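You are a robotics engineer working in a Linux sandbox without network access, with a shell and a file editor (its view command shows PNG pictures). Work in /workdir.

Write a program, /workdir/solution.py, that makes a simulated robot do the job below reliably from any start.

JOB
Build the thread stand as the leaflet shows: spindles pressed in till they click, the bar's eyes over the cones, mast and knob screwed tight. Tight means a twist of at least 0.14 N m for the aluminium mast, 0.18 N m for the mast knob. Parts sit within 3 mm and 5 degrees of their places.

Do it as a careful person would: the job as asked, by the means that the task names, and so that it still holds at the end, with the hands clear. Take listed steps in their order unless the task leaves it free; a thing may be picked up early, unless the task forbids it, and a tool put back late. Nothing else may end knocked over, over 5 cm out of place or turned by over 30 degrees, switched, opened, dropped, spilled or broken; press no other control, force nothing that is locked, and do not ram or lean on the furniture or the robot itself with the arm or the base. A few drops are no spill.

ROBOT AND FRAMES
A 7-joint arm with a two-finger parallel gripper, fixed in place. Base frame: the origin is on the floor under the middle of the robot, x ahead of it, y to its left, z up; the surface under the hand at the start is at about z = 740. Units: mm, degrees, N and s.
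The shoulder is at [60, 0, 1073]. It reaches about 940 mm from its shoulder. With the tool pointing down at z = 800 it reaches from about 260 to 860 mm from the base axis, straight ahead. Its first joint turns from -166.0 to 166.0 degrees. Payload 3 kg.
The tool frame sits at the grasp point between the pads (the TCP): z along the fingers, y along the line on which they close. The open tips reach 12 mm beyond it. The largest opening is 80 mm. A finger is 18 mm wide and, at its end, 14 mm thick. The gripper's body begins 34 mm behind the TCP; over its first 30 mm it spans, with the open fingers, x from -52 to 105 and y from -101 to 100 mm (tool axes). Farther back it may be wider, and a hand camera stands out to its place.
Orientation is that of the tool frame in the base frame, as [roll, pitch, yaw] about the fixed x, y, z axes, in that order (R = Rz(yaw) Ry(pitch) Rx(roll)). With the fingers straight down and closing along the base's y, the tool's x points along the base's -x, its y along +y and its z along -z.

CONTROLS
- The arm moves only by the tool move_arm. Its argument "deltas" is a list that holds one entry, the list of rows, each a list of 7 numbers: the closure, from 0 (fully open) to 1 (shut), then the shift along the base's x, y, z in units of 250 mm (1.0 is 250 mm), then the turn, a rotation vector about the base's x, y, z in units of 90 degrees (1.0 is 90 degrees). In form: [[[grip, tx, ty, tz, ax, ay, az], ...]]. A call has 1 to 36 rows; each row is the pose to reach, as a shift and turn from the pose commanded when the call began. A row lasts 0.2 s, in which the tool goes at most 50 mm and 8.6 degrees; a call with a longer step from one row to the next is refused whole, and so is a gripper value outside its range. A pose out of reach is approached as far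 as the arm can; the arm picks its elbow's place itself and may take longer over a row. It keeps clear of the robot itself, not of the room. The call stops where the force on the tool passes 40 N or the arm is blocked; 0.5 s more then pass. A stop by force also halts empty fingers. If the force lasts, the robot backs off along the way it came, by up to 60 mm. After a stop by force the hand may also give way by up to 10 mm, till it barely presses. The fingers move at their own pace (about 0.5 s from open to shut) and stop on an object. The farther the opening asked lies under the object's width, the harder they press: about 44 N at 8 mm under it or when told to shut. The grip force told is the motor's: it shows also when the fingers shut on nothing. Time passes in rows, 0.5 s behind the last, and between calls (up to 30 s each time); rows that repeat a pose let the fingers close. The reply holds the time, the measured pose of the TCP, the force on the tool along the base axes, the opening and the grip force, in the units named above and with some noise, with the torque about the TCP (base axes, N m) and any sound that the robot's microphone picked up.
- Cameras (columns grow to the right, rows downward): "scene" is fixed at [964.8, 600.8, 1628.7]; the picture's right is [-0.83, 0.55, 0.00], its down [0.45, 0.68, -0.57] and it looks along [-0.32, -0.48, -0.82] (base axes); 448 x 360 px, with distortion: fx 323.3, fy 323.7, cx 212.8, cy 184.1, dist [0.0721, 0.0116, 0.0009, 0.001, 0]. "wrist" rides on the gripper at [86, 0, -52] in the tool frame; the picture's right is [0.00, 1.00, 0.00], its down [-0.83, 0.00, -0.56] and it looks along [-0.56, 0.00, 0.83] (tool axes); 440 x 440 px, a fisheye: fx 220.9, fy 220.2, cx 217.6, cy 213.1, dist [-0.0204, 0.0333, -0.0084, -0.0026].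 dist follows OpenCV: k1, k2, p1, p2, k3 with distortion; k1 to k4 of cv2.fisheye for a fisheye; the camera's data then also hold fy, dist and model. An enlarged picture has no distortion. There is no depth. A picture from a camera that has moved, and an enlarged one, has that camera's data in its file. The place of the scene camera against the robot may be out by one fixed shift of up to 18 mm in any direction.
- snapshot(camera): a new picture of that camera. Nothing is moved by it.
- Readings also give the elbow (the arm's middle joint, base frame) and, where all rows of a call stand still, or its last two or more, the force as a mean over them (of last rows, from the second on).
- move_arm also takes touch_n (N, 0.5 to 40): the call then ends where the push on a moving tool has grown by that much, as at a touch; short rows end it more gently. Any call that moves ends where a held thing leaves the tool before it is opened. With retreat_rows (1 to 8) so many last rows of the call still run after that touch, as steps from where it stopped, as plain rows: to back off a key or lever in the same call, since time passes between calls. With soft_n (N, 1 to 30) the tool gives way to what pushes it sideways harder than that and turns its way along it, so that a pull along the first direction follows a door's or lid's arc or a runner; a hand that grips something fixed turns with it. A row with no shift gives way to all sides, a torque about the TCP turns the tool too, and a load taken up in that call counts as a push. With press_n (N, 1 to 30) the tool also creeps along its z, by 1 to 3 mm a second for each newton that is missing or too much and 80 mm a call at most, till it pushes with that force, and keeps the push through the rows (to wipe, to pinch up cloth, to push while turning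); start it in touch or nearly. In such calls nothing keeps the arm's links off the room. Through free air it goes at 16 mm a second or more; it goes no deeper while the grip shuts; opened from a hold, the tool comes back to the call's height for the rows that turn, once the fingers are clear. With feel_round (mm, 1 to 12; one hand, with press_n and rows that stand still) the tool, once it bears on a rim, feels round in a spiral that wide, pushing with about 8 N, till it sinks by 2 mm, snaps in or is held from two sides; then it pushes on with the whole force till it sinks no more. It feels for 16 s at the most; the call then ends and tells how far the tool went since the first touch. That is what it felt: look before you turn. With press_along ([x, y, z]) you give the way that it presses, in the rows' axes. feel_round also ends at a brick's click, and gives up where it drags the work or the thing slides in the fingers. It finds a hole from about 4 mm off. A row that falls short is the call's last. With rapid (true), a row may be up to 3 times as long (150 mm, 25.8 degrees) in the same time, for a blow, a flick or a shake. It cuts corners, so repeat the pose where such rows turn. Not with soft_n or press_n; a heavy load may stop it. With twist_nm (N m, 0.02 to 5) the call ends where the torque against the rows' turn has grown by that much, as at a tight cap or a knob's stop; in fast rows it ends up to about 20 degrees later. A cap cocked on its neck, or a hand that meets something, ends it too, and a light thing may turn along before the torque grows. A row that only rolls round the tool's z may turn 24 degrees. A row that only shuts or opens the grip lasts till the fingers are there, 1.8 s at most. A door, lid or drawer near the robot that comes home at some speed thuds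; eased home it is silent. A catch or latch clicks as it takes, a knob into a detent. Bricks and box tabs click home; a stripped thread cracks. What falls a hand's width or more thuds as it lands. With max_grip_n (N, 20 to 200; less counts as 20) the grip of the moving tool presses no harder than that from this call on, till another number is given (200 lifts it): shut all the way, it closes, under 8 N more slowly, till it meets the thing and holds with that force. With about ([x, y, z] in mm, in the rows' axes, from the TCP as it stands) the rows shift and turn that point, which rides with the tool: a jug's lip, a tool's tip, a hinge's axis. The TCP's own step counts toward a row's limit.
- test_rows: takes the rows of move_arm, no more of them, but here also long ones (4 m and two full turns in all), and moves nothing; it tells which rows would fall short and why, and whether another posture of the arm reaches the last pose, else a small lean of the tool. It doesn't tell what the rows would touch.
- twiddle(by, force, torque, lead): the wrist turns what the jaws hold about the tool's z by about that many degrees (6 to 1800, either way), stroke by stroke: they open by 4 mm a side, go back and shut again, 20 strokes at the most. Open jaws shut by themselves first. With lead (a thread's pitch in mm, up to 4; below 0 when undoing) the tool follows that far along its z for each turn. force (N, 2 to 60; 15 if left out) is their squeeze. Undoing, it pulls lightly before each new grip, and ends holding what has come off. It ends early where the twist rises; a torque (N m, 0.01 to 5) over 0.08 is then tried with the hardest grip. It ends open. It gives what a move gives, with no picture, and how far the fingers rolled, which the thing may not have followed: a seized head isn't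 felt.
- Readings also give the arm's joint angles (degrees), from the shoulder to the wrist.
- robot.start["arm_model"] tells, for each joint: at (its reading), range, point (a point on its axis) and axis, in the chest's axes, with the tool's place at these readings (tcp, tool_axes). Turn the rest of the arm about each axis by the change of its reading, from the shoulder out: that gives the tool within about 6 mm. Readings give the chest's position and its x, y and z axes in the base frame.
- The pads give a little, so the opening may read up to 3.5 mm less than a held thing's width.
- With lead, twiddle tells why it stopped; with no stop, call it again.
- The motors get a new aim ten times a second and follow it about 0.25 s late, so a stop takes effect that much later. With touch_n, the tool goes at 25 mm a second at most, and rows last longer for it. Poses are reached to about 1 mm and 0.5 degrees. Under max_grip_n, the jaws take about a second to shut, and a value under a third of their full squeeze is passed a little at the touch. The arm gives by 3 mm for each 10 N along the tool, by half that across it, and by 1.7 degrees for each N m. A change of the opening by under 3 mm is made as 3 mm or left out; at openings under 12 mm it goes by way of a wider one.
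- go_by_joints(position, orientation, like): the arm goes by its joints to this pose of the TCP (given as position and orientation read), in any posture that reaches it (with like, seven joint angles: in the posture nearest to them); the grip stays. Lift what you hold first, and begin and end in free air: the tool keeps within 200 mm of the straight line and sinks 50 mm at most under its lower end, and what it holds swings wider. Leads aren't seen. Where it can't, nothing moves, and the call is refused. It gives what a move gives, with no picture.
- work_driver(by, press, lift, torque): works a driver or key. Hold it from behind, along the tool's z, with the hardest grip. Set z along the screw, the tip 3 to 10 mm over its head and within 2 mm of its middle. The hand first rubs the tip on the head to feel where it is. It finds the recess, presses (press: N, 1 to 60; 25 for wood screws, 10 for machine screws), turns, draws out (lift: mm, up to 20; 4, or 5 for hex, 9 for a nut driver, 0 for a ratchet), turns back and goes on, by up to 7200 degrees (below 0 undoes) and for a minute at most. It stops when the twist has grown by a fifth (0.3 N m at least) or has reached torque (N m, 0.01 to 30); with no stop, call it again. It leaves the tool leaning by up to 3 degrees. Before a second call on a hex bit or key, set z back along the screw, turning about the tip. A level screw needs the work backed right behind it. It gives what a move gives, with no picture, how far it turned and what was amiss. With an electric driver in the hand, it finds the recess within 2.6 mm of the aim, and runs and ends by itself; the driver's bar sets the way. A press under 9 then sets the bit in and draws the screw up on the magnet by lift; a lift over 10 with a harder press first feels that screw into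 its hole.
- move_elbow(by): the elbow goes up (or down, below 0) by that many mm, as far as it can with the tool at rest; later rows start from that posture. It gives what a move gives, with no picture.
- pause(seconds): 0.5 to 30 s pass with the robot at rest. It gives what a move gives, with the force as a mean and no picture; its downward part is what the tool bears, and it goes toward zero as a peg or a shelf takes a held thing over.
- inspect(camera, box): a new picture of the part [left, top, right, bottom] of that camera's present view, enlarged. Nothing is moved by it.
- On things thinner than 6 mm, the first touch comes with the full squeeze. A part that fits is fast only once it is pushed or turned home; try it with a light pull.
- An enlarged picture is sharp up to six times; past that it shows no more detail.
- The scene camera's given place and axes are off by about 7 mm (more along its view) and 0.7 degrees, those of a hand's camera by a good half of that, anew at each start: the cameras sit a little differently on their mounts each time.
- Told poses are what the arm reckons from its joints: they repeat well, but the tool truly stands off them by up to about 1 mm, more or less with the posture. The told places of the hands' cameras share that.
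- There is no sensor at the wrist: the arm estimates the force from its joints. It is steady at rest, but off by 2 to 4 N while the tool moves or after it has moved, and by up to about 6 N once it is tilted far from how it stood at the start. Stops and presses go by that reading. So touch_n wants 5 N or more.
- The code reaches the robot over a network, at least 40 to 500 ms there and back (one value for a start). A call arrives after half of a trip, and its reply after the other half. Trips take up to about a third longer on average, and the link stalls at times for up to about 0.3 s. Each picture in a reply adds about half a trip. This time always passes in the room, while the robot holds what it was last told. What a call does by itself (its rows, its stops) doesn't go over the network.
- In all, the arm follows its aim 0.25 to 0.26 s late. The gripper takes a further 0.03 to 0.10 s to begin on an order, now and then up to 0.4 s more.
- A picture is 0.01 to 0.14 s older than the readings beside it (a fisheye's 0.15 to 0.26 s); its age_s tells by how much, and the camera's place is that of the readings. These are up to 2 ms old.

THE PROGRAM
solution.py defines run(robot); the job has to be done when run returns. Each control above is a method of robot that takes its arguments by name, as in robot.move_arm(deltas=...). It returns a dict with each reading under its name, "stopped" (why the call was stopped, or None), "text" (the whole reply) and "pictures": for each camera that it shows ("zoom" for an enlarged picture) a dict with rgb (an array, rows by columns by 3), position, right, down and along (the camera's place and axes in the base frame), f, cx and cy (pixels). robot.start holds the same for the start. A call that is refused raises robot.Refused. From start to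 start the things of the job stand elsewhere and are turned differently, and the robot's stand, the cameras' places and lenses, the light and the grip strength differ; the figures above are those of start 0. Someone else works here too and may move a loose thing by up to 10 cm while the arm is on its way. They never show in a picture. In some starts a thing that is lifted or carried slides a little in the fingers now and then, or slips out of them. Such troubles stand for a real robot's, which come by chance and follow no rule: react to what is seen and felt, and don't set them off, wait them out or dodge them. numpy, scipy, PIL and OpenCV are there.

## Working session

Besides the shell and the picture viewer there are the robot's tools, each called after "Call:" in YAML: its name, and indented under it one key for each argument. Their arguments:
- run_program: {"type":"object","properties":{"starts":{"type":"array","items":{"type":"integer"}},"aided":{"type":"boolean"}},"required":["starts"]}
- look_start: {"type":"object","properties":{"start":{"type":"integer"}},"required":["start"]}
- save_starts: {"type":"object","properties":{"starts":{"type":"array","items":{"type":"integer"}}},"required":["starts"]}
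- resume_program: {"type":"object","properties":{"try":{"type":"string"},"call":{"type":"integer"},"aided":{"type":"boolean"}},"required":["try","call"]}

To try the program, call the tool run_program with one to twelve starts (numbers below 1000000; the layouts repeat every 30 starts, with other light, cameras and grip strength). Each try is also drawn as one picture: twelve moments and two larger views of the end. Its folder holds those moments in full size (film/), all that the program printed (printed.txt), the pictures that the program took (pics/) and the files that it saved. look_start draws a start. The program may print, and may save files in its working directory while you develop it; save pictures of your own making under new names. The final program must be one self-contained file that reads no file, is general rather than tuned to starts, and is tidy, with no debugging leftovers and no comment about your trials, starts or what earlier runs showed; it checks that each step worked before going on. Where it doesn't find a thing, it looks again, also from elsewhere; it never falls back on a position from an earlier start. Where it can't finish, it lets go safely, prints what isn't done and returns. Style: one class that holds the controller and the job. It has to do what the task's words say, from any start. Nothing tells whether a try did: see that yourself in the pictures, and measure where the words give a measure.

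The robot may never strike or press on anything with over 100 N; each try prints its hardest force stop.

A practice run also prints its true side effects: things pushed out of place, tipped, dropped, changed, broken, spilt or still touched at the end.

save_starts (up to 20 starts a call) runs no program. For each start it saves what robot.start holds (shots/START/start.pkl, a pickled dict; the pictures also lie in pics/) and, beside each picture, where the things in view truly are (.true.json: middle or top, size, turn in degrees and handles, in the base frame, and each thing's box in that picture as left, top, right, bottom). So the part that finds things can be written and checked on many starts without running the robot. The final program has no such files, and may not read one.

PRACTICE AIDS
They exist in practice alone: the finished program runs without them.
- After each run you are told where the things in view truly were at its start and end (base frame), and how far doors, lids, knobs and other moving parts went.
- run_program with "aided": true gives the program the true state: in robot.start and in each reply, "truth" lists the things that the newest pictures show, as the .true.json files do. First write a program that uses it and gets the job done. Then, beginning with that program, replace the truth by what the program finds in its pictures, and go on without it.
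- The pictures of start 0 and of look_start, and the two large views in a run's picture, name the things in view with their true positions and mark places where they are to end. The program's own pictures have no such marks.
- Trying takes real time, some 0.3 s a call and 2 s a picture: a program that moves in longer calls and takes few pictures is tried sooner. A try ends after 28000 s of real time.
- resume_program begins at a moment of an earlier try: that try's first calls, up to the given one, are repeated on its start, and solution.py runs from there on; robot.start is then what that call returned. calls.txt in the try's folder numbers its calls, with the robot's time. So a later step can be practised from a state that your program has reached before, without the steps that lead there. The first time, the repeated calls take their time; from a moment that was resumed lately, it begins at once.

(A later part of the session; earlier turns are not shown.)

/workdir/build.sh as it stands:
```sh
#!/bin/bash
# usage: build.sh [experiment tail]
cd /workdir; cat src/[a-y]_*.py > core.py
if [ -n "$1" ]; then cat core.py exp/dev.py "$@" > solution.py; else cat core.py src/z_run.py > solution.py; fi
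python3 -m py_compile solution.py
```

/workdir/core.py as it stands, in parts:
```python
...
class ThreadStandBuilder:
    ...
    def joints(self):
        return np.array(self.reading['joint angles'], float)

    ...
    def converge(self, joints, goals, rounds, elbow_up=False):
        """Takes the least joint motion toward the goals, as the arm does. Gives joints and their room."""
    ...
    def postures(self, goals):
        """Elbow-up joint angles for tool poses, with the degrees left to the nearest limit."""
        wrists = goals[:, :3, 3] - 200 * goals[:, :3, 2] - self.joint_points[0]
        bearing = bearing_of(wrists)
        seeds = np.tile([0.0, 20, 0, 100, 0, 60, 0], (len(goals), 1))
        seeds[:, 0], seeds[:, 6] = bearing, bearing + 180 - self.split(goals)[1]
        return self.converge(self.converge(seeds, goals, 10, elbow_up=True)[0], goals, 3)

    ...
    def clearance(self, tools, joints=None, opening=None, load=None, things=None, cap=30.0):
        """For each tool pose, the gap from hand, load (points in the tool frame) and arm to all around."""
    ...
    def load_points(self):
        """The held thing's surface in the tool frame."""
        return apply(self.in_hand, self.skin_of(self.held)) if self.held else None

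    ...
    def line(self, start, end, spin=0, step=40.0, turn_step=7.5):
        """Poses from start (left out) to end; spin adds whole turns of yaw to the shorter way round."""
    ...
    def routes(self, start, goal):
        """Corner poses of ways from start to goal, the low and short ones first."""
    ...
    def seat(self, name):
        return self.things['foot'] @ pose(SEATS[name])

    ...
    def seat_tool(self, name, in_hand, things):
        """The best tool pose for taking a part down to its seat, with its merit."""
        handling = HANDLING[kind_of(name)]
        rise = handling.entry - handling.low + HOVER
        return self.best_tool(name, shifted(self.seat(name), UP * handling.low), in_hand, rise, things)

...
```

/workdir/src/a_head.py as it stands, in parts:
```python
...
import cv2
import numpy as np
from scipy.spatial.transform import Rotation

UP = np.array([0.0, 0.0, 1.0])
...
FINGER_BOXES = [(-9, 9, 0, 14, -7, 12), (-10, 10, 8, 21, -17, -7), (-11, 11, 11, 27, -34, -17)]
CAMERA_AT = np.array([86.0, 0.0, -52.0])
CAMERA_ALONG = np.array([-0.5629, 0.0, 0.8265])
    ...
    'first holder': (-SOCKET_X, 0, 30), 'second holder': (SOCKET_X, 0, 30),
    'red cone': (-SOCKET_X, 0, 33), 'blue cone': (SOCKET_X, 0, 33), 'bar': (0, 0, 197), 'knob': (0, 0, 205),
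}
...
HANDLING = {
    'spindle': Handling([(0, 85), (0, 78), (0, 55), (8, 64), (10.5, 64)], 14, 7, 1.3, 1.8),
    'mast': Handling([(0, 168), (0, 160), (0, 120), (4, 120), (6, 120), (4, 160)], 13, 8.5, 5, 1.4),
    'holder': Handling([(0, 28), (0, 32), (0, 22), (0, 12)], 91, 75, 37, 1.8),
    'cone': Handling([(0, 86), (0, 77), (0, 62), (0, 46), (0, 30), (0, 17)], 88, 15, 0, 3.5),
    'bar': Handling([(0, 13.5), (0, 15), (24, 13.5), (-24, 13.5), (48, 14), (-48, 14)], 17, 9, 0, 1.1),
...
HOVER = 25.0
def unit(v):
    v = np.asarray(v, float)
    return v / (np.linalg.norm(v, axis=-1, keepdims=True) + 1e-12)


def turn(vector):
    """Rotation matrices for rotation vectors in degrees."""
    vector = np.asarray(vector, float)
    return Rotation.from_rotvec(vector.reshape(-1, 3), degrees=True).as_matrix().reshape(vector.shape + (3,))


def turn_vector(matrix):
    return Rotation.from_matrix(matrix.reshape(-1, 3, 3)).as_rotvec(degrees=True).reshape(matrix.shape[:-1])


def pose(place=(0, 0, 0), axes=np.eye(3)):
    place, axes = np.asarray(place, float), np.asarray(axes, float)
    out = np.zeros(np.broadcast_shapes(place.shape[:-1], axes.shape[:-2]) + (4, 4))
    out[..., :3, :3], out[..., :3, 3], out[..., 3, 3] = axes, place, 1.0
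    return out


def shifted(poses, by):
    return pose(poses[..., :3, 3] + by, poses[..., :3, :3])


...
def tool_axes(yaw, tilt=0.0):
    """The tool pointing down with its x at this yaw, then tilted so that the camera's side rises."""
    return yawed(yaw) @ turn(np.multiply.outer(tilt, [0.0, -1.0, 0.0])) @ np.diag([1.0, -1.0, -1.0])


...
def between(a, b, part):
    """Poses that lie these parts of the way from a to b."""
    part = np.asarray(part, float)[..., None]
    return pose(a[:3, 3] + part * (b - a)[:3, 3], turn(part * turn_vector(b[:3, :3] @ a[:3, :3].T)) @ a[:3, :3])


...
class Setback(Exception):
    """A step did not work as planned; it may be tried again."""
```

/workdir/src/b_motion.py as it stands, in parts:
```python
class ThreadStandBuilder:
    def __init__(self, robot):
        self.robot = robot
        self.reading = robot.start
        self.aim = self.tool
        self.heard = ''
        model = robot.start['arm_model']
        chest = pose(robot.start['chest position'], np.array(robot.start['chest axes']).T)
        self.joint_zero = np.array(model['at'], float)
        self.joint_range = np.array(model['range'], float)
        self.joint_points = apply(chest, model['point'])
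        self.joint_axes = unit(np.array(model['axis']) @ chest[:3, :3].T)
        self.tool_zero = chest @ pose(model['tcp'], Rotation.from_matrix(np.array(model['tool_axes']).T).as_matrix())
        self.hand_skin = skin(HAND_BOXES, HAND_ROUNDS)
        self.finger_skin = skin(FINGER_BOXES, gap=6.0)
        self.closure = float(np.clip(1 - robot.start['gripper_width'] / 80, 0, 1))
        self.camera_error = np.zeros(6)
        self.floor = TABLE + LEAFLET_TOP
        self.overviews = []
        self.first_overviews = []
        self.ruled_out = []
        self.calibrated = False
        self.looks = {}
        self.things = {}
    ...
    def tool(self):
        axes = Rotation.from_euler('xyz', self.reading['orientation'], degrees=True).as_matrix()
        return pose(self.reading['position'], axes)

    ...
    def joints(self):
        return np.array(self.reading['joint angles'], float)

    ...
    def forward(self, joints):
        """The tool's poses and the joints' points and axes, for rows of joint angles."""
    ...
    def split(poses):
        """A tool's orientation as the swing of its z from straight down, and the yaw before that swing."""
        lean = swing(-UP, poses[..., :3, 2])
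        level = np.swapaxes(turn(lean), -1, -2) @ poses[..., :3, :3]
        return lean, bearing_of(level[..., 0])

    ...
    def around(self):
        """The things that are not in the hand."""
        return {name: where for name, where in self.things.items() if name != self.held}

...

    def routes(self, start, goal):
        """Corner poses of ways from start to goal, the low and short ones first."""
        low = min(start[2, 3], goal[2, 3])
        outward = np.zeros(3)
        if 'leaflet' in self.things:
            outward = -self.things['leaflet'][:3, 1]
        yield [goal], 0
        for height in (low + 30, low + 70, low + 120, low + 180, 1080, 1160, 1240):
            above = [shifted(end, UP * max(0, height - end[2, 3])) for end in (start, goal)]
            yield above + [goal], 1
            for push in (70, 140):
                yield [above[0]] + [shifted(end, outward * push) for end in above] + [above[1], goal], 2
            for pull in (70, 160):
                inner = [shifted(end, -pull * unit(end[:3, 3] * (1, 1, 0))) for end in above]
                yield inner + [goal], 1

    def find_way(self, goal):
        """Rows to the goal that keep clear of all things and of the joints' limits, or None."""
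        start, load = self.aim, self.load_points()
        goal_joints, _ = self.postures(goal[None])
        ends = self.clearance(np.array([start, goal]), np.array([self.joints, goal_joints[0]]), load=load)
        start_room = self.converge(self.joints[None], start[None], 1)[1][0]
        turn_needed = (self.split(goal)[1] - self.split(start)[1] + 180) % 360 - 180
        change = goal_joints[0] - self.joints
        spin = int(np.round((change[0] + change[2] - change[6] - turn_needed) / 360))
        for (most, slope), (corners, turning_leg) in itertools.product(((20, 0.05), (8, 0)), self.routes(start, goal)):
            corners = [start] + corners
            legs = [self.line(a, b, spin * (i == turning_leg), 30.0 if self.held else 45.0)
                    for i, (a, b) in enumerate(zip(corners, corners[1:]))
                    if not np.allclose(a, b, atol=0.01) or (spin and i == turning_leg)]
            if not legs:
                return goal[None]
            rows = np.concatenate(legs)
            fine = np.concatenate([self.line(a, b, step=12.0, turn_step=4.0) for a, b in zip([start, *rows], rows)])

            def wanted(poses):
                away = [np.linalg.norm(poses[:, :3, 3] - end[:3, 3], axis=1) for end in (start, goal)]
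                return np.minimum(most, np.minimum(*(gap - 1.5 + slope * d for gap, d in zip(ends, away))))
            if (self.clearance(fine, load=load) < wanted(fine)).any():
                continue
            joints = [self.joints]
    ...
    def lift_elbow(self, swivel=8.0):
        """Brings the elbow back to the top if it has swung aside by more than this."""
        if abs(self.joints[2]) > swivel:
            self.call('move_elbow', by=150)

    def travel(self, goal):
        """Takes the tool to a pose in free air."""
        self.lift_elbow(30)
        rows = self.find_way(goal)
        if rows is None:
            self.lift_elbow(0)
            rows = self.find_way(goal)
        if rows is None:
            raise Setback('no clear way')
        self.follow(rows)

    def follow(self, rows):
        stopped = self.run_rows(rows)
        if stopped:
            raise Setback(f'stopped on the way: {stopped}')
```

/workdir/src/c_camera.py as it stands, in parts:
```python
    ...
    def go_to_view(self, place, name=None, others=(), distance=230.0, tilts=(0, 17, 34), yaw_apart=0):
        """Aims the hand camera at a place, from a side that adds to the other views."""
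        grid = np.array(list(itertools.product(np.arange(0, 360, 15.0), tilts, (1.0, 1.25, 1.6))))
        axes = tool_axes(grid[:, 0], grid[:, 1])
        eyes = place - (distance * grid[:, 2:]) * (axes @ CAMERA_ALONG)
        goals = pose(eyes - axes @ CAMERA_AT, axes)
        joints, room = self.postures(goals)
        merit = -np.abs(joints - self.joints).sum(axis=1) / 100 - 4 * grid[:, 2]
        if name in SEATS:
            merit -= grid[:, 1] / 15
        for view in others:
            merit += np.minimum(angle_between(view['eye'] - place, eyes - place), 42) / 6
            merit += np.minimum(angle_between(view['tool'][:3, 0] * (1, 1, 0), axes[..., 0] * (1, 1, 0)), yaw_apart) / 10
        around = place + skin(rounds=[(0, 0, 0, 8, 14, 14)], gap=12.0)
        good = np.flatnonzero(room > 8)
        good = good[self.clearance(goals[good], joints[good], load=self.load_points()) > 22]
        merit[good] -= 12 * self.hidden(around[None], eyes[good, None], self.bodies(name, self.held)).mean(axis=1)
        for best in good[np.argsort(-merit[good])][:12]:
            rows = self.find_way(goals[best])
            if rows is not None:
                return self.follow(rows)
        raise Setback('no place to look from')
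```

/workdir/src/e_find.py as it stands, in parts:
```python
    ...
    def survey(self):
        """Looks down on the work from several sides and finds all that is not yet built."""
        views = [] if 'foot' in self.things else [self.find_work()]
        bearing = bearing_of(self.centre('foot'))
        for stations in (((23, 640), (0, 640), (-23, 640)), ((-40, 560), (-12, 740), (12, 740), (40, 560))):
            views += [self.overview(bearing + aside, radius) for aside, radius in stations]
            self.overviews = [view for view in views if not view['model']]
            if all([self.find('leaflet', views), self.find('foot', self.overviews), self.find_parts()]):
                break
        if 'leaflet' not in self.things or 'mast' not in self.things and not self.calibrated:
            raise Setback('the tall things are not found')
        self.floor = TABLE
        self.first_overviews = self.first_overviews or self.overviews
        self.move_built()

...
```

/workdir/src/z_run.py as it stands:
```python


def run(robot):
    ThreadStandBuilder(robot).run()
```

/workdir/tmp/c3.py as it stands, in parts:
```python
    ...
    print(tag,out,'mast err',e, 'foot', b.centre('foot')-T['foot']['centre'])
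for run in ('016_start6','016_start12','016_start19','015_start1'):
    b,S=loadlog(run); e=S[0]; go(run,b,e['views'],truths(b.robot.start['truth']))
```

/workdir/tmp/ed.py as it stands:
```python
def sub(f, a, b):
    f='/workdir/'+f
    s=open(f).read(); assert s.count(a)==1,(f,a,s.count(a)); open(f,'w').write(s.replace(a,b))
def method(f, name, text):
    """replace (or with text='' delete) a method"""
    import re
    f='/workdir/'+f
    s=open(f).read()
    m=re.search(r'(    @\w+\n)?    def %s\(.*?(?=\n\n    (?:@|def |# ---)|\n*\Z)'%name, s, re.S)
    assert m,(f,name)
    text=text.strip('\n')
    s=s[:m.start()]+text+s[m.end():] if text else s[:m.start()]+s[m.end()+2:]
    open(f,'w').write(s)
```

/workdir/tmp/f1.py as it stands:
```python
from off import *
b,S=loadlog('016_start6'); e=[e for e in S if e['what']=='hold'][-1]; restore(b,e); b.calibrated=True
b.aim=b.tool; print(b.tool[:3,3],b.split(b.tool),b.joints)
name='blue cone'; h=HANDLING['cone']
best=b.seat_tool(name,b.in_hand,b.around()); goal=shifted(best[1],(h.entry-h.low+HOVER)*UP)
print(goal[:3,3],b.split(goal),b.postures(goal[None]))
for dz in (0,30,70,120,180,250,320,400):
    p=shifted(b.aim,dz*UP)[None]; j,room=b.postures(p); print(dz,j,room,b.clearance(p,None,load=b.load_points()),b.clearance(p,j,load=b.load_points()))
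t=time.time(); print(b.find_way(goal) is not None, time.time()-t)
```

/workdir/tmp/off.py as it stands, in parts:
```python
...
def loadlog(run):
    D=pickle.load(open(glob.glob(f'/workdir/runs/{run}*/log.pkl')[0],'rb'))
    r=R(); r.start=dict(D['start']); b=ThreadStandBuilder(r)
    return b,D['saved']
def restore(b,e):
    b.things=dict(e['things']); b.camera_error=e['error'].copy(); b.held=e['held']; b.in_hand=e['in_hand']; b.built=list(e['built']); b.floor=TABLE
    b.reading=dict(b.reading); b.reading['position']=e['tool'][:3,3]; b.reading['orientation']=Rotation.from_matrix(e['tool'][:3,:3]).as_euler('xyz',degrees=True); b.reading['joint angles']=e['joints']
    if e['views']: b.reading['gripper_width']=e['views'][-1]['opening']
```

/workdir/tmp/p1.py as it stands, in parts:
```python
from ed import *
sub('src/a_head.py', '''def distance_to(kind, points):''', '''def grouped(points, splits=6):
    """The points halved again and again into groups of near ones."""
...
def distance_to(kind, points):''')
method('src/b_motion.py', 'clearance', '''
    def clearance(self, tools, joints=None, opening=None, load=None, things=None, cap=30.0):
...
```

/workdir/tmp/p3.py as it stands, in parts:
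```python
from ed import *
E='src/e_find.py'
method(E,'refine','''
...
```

```bash
cd /workdir/tmp && cat >> f1.py <<'EOF'
self=b
start, load = self.aim, self.load_points()
goal_joints, _ = self.postures(goal[None])
ends = self.clearance(np.array([start, goal]), np.array([self.joints, goal_joints[0]]), load=load); print(ends)
spin=0; most,slope=8,0
for corners,turning_leg in self.routes(start,goal):
    corners = [start] + corners
    legs = [self.line(a, b, spin * (i == turning_leg), 30.0) for i, (a, b) in enumerate(zip(corners, corners[1:])) if not np.allclose(a, b, atol=0.01)]
    rows = np.concatenate(legs)
    g=self.clearance(rows,load=load); joints=[self.joints]; rooms=[]
    for row in rows:
        after, room = self.converge(joints[-1][None], row[None], 2); joints.append(after[0]); rooms.append(room[0])
    g2=self.clearance(rows,np.array(joints[1:]),load=load)
    print(np.array(corners)[1:-1,:3,3].round().tolist(), g.min().round(), min(rooms).round(), g2.min().round(), rows[g2.argmin(),:3,3], np.array(joints)[1+g2.argmin()].round())
print(self.things['leaflet'])
EOF
python3 f1.py | tail -42
```

```text
False 1.3097844123840332
[ 9.52 20.54]
[] -35.0 15.0 -35.0 [493.56 242.58 884.41] [ 20.  10.   9. 138.  -2.  33.  49.]
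[[475.0, 100.0, 881.0], [542.0, 613.0, 972.0]] -31.0 15.0 -31.0 [493.56 242.58 906.08] [ 20.   7.   9. 138.  -2.  36.  48.]
[[475.0, 100.0, 881.0], [521.0, 152.0, 881.0], [588.0, 666.0, 972.0], [542.0, 613.0, 972.0]] -7.0 -90.0 -7.0 [532.48 238.04 895.97] [ 19.  12.   7. 131.  -3.  37.  53.]
[[475.0, 100.0, 881.0], [568.0, 205.0, 881.0], [634.0, 718.0, 972.0], [542.0, 613.0, 972.0]] 21.0 -90.0 -13.0 [597.13 676.28 971.8 ] [52. 82.  4.  1. -4. 98. 30.]
[[407.0, 86.0, 881.0], [495.0, 561.0, 972.0]] -37.0 10.0 -37.0 [448.31 309.22 923.63] [ 25.   5.  13. 137.  -1.  39.  47.]
[[319.0, 67.0, 881.0], [436.0, 493.0, 972.0]] -64.0 -6.0 -64.0 [377.09 280.2  926.3 ] [ 30.  -7.  12. 151.   3.  36.  45.]
[[475.0, 100.0, 921.0], [542.0, 613.0, 972.0]] -23.0 15.0 -23.0 [489.87 214.06 932.13] [ 19.   1.   8. 140.  -0.  39.  48.]
[[475.0, 100.0, 921.0], [521.0, 152.0, 921.0], [588.0, 666.0, 972.0], [542.0, 613.0, 972.0]] 5.0 -90.0 5.0 [528.79 209.53 926.47] [ 17.   7.   7. 134.  -1.  40.  52.]
[[475.0, 100.0, 921.0], [568.0, 205.0, 921.0], [634.0, 718.0, 972.0], [542.0, 613.0, 972.0]] 21.0 -90.0 -14.0 [560.09 634.28 971.8 ] [52. 79.  4.  5. -3. 97. 30.]
[[407.0, 86.0, 921.0], [495.0, 561.0, 972.0]] -32.0 11.0 -32.0 [448.31 309.22 944.8 ] [ 25.   2.  13. 136.  -0.  42.  46.]
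[[319.0, 67.0, 921.0], [436.0, 493.0, 972.0]] -61.0 -4.0 -61.0 [381.   294.41 948.  ] [ 30.  -8.  13. 148.   3.  40.  44.]
[[475.0, 100.0, 971.0], [542.0, 613.0, 972.0]] -10.0 15.0 -10.0 [534.18 556.25 971.69] [ 37.  40.  18.  76. -12.  67.  40.]
[[475.0, 100.0, 971.0], [521.0, 152.0, 971.0], [588.0, 666.0, 972.0], [542.0, 613.0, 972.0]] 17.0 -90.0 -14.0 [541.56 613.28 971.8 ] [52. 80.  7.  2. -7. 99. 30.]
[[475.0, 100.0, 971.0], [568.0, 205.0, 971.0], [634.0, 718.0, 972.0], [542.0, 613.0, 972.0]] 21.0 -90.0 -14.0 [560.09 634.28 971.8 ] [52. 79.  5.  4. -4. 97. 30.]
[[407.0, 86.0, 971.0], [495.0, 561.0, 972.0]] -27.0 13.0 -27.0 [443.1  281.27 971.21] [ 24.  -4.  12. 139.   1.  45.  46.]
[[319.0, 67.0, 971.0], [436.0, 493.0, 972.0]] -53.0 -1.0 -53.0 [381.   294.41 971.34] [ 30. -11.  13. 147.   4.  44.  44.]
[[475.0, 100.0, 1031.0], [542.0, 613.0, 1031.0]] -2.0 4.0 -2.0 [ 534.18  556.25 1030.8 ] [ 37.  38.  18.  71. -11.  74.  39.]
[[475.0, 100.0, 1031.0], [521.0, 152.0, 1031.0], [588.0, 666.0, 1031.0], [542.0, 613.0, 1031.0]] 19.0 -90.0 -14.0 [541.56 613.28 971.8 ] [52. 80.  6.  2. -5. 99. 30.]
[[475.0, 100.0, 1031.0], [568.0, 205.0, 1031.0], [634.0, 718.0, 1031.0], [542.0, 613.0, 1031.0]] 19.0 -90.0 -14.0 [ 597.13  676.28 1030.8 ] [ 52.  79.   2.  -1.  -1. 103.  30.]
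[[407.0, 86.0, 1031.0], [495.0, 561.0, 1031.0]] -14.0 15.0 -14.0 [ 437.88  253.31 1030.8 ] [ 23. -13.  11. 139.   3.  54.  45.]
[[319.0, 67.0, 1031.0], [436.0, 493.0, 1031.0]] -38.0 5.0 -38.0 [ 381.    294.41 1030.8 ] [ 29. -17.  14. 142.   5.  54.  43.]
[[475.0, 100.0, 1080.0], [542.0, 613.0, 1080.0]] 19.0 -90.0 19.0 [541.56 613.28 998.85] [ 42.  55.  21.  47. -16.  81.  36.]
[[475.0, 100.0, 1080.0], [521.0, 152.0, 1080.0], [588.0, 666.0, 1080.0], [542.0, 613.0, 1080.0]] 19.0 -90.0 -15.0 [541.56 613.28 998.85] [ 51.  76.  16.   5. -15. 100.  31.]
[[475.0, 100.0, 1080.0], [568.0, 205.0, 1080.0], [634.0, 718.0, 1080.0], [542.0, 613.0, 1080.0]] 19.0 -90.0 -14.0 [541.56 613.28 971.8 ] [52. 80.  7.  2. -7. 99. 30.]
[[407.0, 86.0, 1080.0], [495.0, 561.0, 1080.0]] -5.0 15.0 -5.0 [ 437.88  253.31 1080.  ] [ 22. -16.  11. 135.   4.  62.  45.]
[[319.0, 67.0, 1080.0], [436.0, 493.0, 1080.0]] -15.0 10.0 -15.0 [ 373.19  265.99 1080.  ] [ 27. -25.  13. 142.   6.  63.  43.]
[[475.0, 100.0, 1160.0], [542.0, 613.0, 1160.0]] 19.0 -90.0 19.0 [541.56 613.28 998.69] [46. 54. 11. 47. -9. 81. 33.]
[[475.0, 100.0, 1160.0], [521.0, 152.0, 1160.0], [588.0, 666.0, 1160.0], [542.0, 613.0, 1160.0]] 19.0 -90.0 -14.0 [541.56 613.28 971.8 ] [51. 80. 10.  2. -9. 99. 30.]
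[[475.0, 100.0, 1160.0], [568.0, 205.0, 1160.0], [634.0, 718.0, 1160.0], [542.0, 613.0, 1160.0]] 19.0 -90.0 -14.0 [541.56 613.28 971.8 ] [52. 80.  7.  2. -6. 99. 30.]
[[407.0, 86.0, 1160.0], [495.0, 561.0, 1160.0]] 7.0 15.0 7.0 [ 528.33  598.29 1025.57] [ 41.  47.  20.  57. -14.  79.  36.]
[[319.0, 67.0, 1160.0], [436.0, 493.0, 1160.0]] -8.0 14.0 -8.0 [ 518.03  586.63 1013.63] [ 39.  42.  20.  67. -13.  74.  36.]
[[475.0, 100.0, 1240.0], [542.0, 613.0, 1240.0]] 19.0 -90.0 19.0 [ 541.56  613.28 1001.6 ] [47. 54.  9. 47. -7. 81. 33.]
[[475.0, 100.0, 1240.0], [521.0, 152.0, 1240.0], [588.0, 666.0, 1240.0], [542.0, 613.0, 1240.0]] 19.0 -90.0 19.0 [ 541.56  613.28 1001.6 ] [49. 53.  5. 47. -3. 81. 31.]
[[475.0, 100.0, 1240.0], [568.0, 205.0, 1240.0], [634.0, 718.0, 1240.0], [542.0, 613.0, 1240.0]] 19.0 -90.0 19.0 [ 541.56  613.28 1001.6 ] [ 45.  54.  15.  47. -11.  81.  34.]
[[407.0, 86.0, 1240.0], [495.0, 561.0, 1240.0]] 11.0 -90.0 -16.0 [ 532.3   602.79 1025.44] [ 52.  77.  17.  -0. -17. 104.  30.]
[[319.0, 67.0, 1240.0], [436.0, 493.0, 1240.0]] -1.0 15.0 -1.0 [ 522.31  591.48 1020.57] [ 39.  44.  21.  63. -14.  76.  36.]
[[ -0.75  -0.66   0.   355.7 ]
 [  0.66  -0.75   0.   501.26]
 [  0.     0.     1.   740.  ]
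 [  0.     0.     0.     1.  ]]
```

```bash
cd /workdir && cat > tmp/e.py <<'EOF'
from ed import *
method('src/b_motion.py','routes','''
    def routes(self, start, goal):
        """Corner poses of plain ways from start to goal, the low and short ones first, and the leg on which to turn."""
        low = min(start[2, 3], goal[2, 3])
        yield [start, goal], 0
        for height in (low + 30, low + 70, low + 120, low + 180, 1080, 1160, 1240):
            above = [shifted(end, UP * max(0, height - end[2, 3])) for end in (start, goal)]
            yield [start, *above, goal], 1
            for push in (70, 140) if 'leaflet' in self.things else ():
                outer = [shifted(end, -push * self.things['leaflet'][:3, 1]) for end in above]
                yield [start, above[0], *outer, above[1], goal], 2
            for pull in (70, 160):
                yield [start, *(shifted(end, -pull * unit(end[:3, 3] * (1, 1, 0))) for end in above), goal], 1

    def plain_ways(self, goal, goal_joints):
        """Rows along each of the routes, turning the way round that the last joint allows."""
        change = goal_joints - self.joints
        shortest = (self.split(goal)[1] - self.split(self.aim)[1] + 180) % 360 - 180
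        spin = int(np.round((change[0] + change[2] - change[6] - shortest) / 360))
        for corners, turning_leg in self.routes(self.aim, goal):
            yield np.concatenate([self.line(a, b, spin * (i == turning_leg), 30.0 if self.held else 45.0)
                                  for i, (a, b) in enumerate(zip(corners, corners[1:]))
                                  if i == turning_leg or not np.allclose(a, b, atol=0.01)])

    def winding_ways(self, goal, goal_joints, clear):
        """Rows along the shortest ways through a net of random postures, whose links are checked as they are needed."""
        random, count = np.random.default_rng(), 600
        spread = np.exp(random.uniform(np.log(15), np.log(200), (count, 1)))
        stops = between(self.aim, goal, np.clip(random.uniform(-0.6, 1.6, count), 0, 1))
        shifts, leans = spread * random.normal(size=(2, count, 3))
        shifts[:, 2] = np.abs(shifts[:, 2])
        stops = pose(stops[:, :3, 3] + shifts, turn(leans * (0.06, 0.06, 0.5)) @ stops[:, :3, :3])
        nodes, room = self.postures(stops)
        nodes = np.vstack([self.converge(self.joints[None], self.aim[None], 2)[0], goal_joints,
                           nodes[room > 10][clear(stops[room > 10], nodes[room > 10], 3.0)]])
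        lengths = np.abs(nodes[:, None] - nodes) @ JOINT_LEVERS
        costs, legs = lengths ** 1.2 + 60, {}
        for _ in range(400):
            distances, onward = dijkstra(costs, indices=1, return_predecessors=True)
            if np.isinf(distances[0]):
                return
            links = [(0, onward[0])]
            while links[-1][1] != 1:
                links.append((links[-1][1], onward[links[-1][1]]))
            for a, b in links:
                if (a, b) not in legs:
                    joints = np.linspace(nodes[a], nodes[b], 2 + int(lengths[a, b] / 35))[1:]
                    legs[a, b] = self.forward(joints)[0]
                    if not clear(legs[a, b], joints, 1.0).all():
                        break
            else:
                yield np.concatenate([legs[link] for link in links])
                a, b = links[random.integers(len(links))]
            costs[a, b] = costs[b, a] = np.inf
''')
method('src/b_motion.py','find_way','''
    def find_way(self, goal, winding=False):
        """Rows to the goal that keep clear of all things and of the joints' limits, or None."""
        ends, load = np.array([self.aim, goal]), self.load_points()
        goal_joints = self.postures(goal[None])[0][0]
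        end_gaps = self.clearance(ends, np.array([self.joints, goal_joints]), load=load)
        least_room = min(3, self.converge(self.joints[None], ends[:1], 1)[1][0] - 1)

        def clear(poses, joints, extra):
            away = np.linalg.norm(poses[:, None, :3, 3] - ends[:, :3, 3], axis=2)
            wanted = (end_gaps - 1.5 + slope * away + np.minimum(extra, away / 10)).min(axis=1, initial=most + extra)
            return self.clearance(poses, joints, load=load) >= wanted

        def passable(rows):
            fine = np.concatenate([self.line(a, b, step=12.0, turn_step=4.0) for a, b in zip([self.aim, *rows], rows)])
            if not clear(fine, None, 0.0).all():
                return False
            joints = [self.joints[None]]
            for row in rows:
                after, room = self.converge(joints[-1], row[None], 2)
                if room[0] < least_room:
                    return False
                joints.append(after)
            return clear(rows, np.vstack(joints[1:]), -3.0).all()
        for most, slope in ((20, 0.05), (8, 0)):
            ways = self.winding_ways(goal, goal_joints, clear) if winding else self.plain_ways(goal, goal_joints)
            for rows in filter(passable, itertools.islice(ways, 40)):
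                return rows
        return None
''')
method('src/b_motion.py','travel','''
    def travel(self, goal):
        """Takes the tool to a pose in free air."""
        for swivel, winding in ((30, False), (8, True), (0, True)):
            self.lift_elbow(swivel)
            rows = self.find_way(goal, winding)
            if rows is not None:
                return self.follow(rows)
        raise Setback('no clear way')
''')
sub('src/c_camera.py',"""        for best in good[np.argsort(-merit[good])][:12]:
            rows = self.find_way(goals[best])
""","""        good = good[np.argsort(-merit[good])]
        for best, winding in [(best, False) for best in good[:12]] + [(best, True) for best in good[:3]]:
            rows = self.find_way(goals[best], winding)
""")
sub('src/a_head.py',"import numpy as np\n","import numpy as np\nfrom scipy.sparse.csgraph import dijkstra\n")
sub('src/a_head.py',"CAMERA_AT = ","# About how far the hand moves for a degree of each joint.\nJOINT_LEVERS = np.array([16.0, 16, 10, 10, 5, 5, 5])\nCAMERA_AT = ")
sub('src/e_find.py',"((-40, 560), (-12, 740), (12, 740), (40, 560))","((-40, 560), (-12, 740), (12, 740), (40, 560), (0, 520))")
EOF
cd tmp && python3 e.py && cd .. && ./build.sh exp/job.py && cd tmp && cat > f2.py <<'EOF'
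from off import *
b,S=loadlog('016_start6'); e=[e for e in S if e['what']=='hold'][-1]; restore(b,e); b.calibrated=True
b.aim=b.tool
name='blue cone'; h=HANDLING['cone']
best=b.seat_tool(name,b.in_hand,b.around()); goal=shifted(best[1],(h.entry-h.low+HOVER)*UP)
def test(b,goal):
    t=time.time(); print('plain',b.find_way(goal) is not None, time.time()-t)
    for i in range(4):
        t=time.time(); r=b.find_way(goal,True); dt=time.time()-t
        if r is None: print(None,dt); continue
        P=np.concatenate([b.aim[None],r]); st=np.linalg.norm(np.diff(P[:,:3,3],axis=0),axis=1); an=np.linalg.norm(turn_vector(P[1:,:3,:3]@np.swapaxes(P[:-1,:3,:3],1,2)),axis=1)
        print(f'{dt:.1f}s rows {len(r)} len {st.sum():.0f} max step {st.max():.0f} {an.max():.1f} lean {np.linalg.norm(b.split(r)[0],axis=1).max():.0f} zmax {r[:,2,3].max():.0f} clear',b.clearance(r,load=b.load_points()).min(), np.abs(r[-1]-goal).max())
test(b,goal)
b,S=loadlog('016_start12'); e=[e for e in S if e['what']=='hold' and e['name']=='knob'][-1]; restore(b,e); b.calibrated=True
b.held=None; b.things['knob']=shifted(b.seat('knob'),6*UP); b.reading['gripper_width']=43.4; b.reading['position']=[448.0, 492.5, 1014.7]
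b.reading['joint angles']=b.converge(b.joints[None],b.tool[None],5)[0][0]; b.aim=b.tool; print(b.joints,b.split(b.tool))
goal=pose((447.42,492.51,1016),tool_axes(157.4)); print(b.postures(goal[None]))
test(b,goal)
EOF
python3 f2.py
```

```text
plain False 1.540193796157837
0.4s rows 88 len 714 max step 15 1.8 lean 10 zmax 1045 clear 20.53960914997627 7.437499871532083e-08
0.3s rows 93 len 722 max step 15 1.6 lean 6 zmax 1024 clear 20.53960914997627 7.437499871532083e-08
0.3s rows 90 len 667 max step 13 3.9 lean 5 zmax 992 clear 20.53960914997627 7.437499871532083e-08
0.4s rows 90 len 676 max step 15 2.3 lean 8 zmax 1001 clear 20.53960914997627 7.437499871532083e-08
[ 64.55  11.84  -4.78 119.87 108.9   -1.2   73.34] (array([ 40.47, -25.81,   0.  ]), np.float64(57.555477122407524))
(array([[ 51.8 ,  16.29,   0.  , 105.19,  -0.01,  58.52,  74.4 ]]), array([44.6]))
plain False 0.9646000862121582
0.2s rows 41 len 200 max step 9 4.6 lean 50 zmax 1055 clear 30.0 4.547473508864641e-13
0.2s rows 47 len 241 max step 8 4.3 lean 49 zmax 1046 clear 30.0 4.547473508864641e-13
0.2s rows 38 len 205 max step 10 4.0 lean 51 zmax 1051 clear 30.0 4.547473508864641e-13
0.1s rows 40 len 212 max step 10 3.7 lean 50 zmax 1034 clear 30.0 4.547473508864641e-13
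```

```bash
cd /workdir && cat > tmp/e.py <<'EOF'
from ed import *
sub('src/b_motion.py',"""        goal_joints = self.postures(goal[None])[0][0]
""","""        (goal_joints,), (goal_room,) = self.postures(goal[None])
        if goal_room < 0:
            return None
""")
EOF
cd tmp && python3 e.py && cd .. && grep -h "touch_n': \(29\|36\)" -B2 -A1 runs/016_start12/printed.txt | cut -c1-330; grep -h "touch_n': \(29\|36\)" runs/016_start{19,6}/printed.txt | cut -c1-330
```

```text
  #47 move_arm  p[449.6, 435.2, 860.5] d[ 0.1 -0.3 -0.4] F[-0.1, -2.1, 0.3] T[0.18, 0.02, 0.0] w12.1 g29.0
  #48 move_arm {'touch_n': 10} p[449.2, 435.8, 841.7] d[0. 0. 0.] F[-0.1, -0.6, 2.8] T[-0.03, -0.02, -0.01] w12.1 g29.1 stopped in row 13: the force on the tool changed by as much as was asked; the commanded pose now lies on the row's line, as far along as the tool got
  #49 move_arm {'touch_n': 29} p[450.5, 436.2, 840.0] d[0. 0. 0.] F[-0.3, 0.6, 1.5] T[0.21, -0.04, -0.03] w12.1 g29.0 heard: snap stopped in row 9: the force on the tool changed by as much as was asked; the commanded pose now lies on the row's line, as far along as the tool got
  #50 move_arm  p[449.1, 436.0, 840.1] d[-1.4 -0.2  0.1] F[1.49, -0.33, 1.71] T[0.15, 0.22, -0.09] w25.0 g0.0
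--
  #69 move_arm  p[444.9, 550.6, 861.1] d[0.3 0.3 0.5] F[-0.6, -1.3, 1.7] T[0.02, 0.1, -0.04] w11.6 g28.8
  #70 move_arm {'touch_n': 10} p[445.2, 550.4, 841.7] d[0.6 0.1 3.8] F[-1.1, -1.3, 7.1] T[-0.08, 0.25, -0.11] w11.6 g29.3
  #71 move_arm {'touch_n': 29} p[445.8, 550.2, 826.5] d[0. 0. 0.] F[-1.7, -7.5, 2.9] T[0.28, 0.31, -0.09] w11.6 g29.1 heard: snap stops so far: 1, the hardest at 60 N stopped in row 15: the force on the tool passed its limit at 60 N (the readings are from after the stop); the commanded pose is now the measured one
  #72 move_arm  p[445.7, 550.0, 826.5] d[-0.1 -0.2  0. ] F[0.19, -2.11, 0.52] T[0.25, 0.15, -0.09] w24.7 g0.1 stops so far: 1, the hardest at 60 N
  #67 move_arm {'touch_n': 29} p[579.4, 449.8, 841.0] d[0. 0. 0.] F[-6.7, -5.8, 5.0] T[0.09, 0.33, -0.03] w11.9 g37.9 heard: snap stopped in row 10: the force on the tool changed by as much as was asked; the commanded pose now lies on the row's line, as far along as the tool got
  #88 move_arm {'touch_n': 29} p[462.7, 457.0, 840.7] d[0. 0. 0.] F[-2.1, -3.0, 3.9] T[0.11, 0.07, 0.05] w11.6 g38.6 heard: snap stopped in row 9: the force on the tool changed by as much as was asked; the commanded pose now lies on the row's line, as far along as the tool got
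  #123 move_arm {'touch_n': 29} p[477.9, 517.6, 839.2] d[0. 0. 0.] F[-3.9, -2.4, -1.3] T[-0.06, 0.16, 0.11] w11.9 g31.4 heard: snap stopped in row 10: the force on the tool changed by as much as was asked; the commanded pose now lies on the row's line, as far along as the tool got
  #143 move_arm {'touch_n': 29} p[542.6, 612.8, 836.0] d[0. 0. 0.] F[-1.9, 0.4, -11.5] T[-0.05, 0.03, 0.02] w11.7 g30.9 heard: snap stopped in row 12: the force on the tool changed by as much as was asked; the commanded pose now lies on the row's line, as far along as the tool got
```

```bash
cd /workdir && ./build.sh exp/job.py
```

```text
(no output)
```

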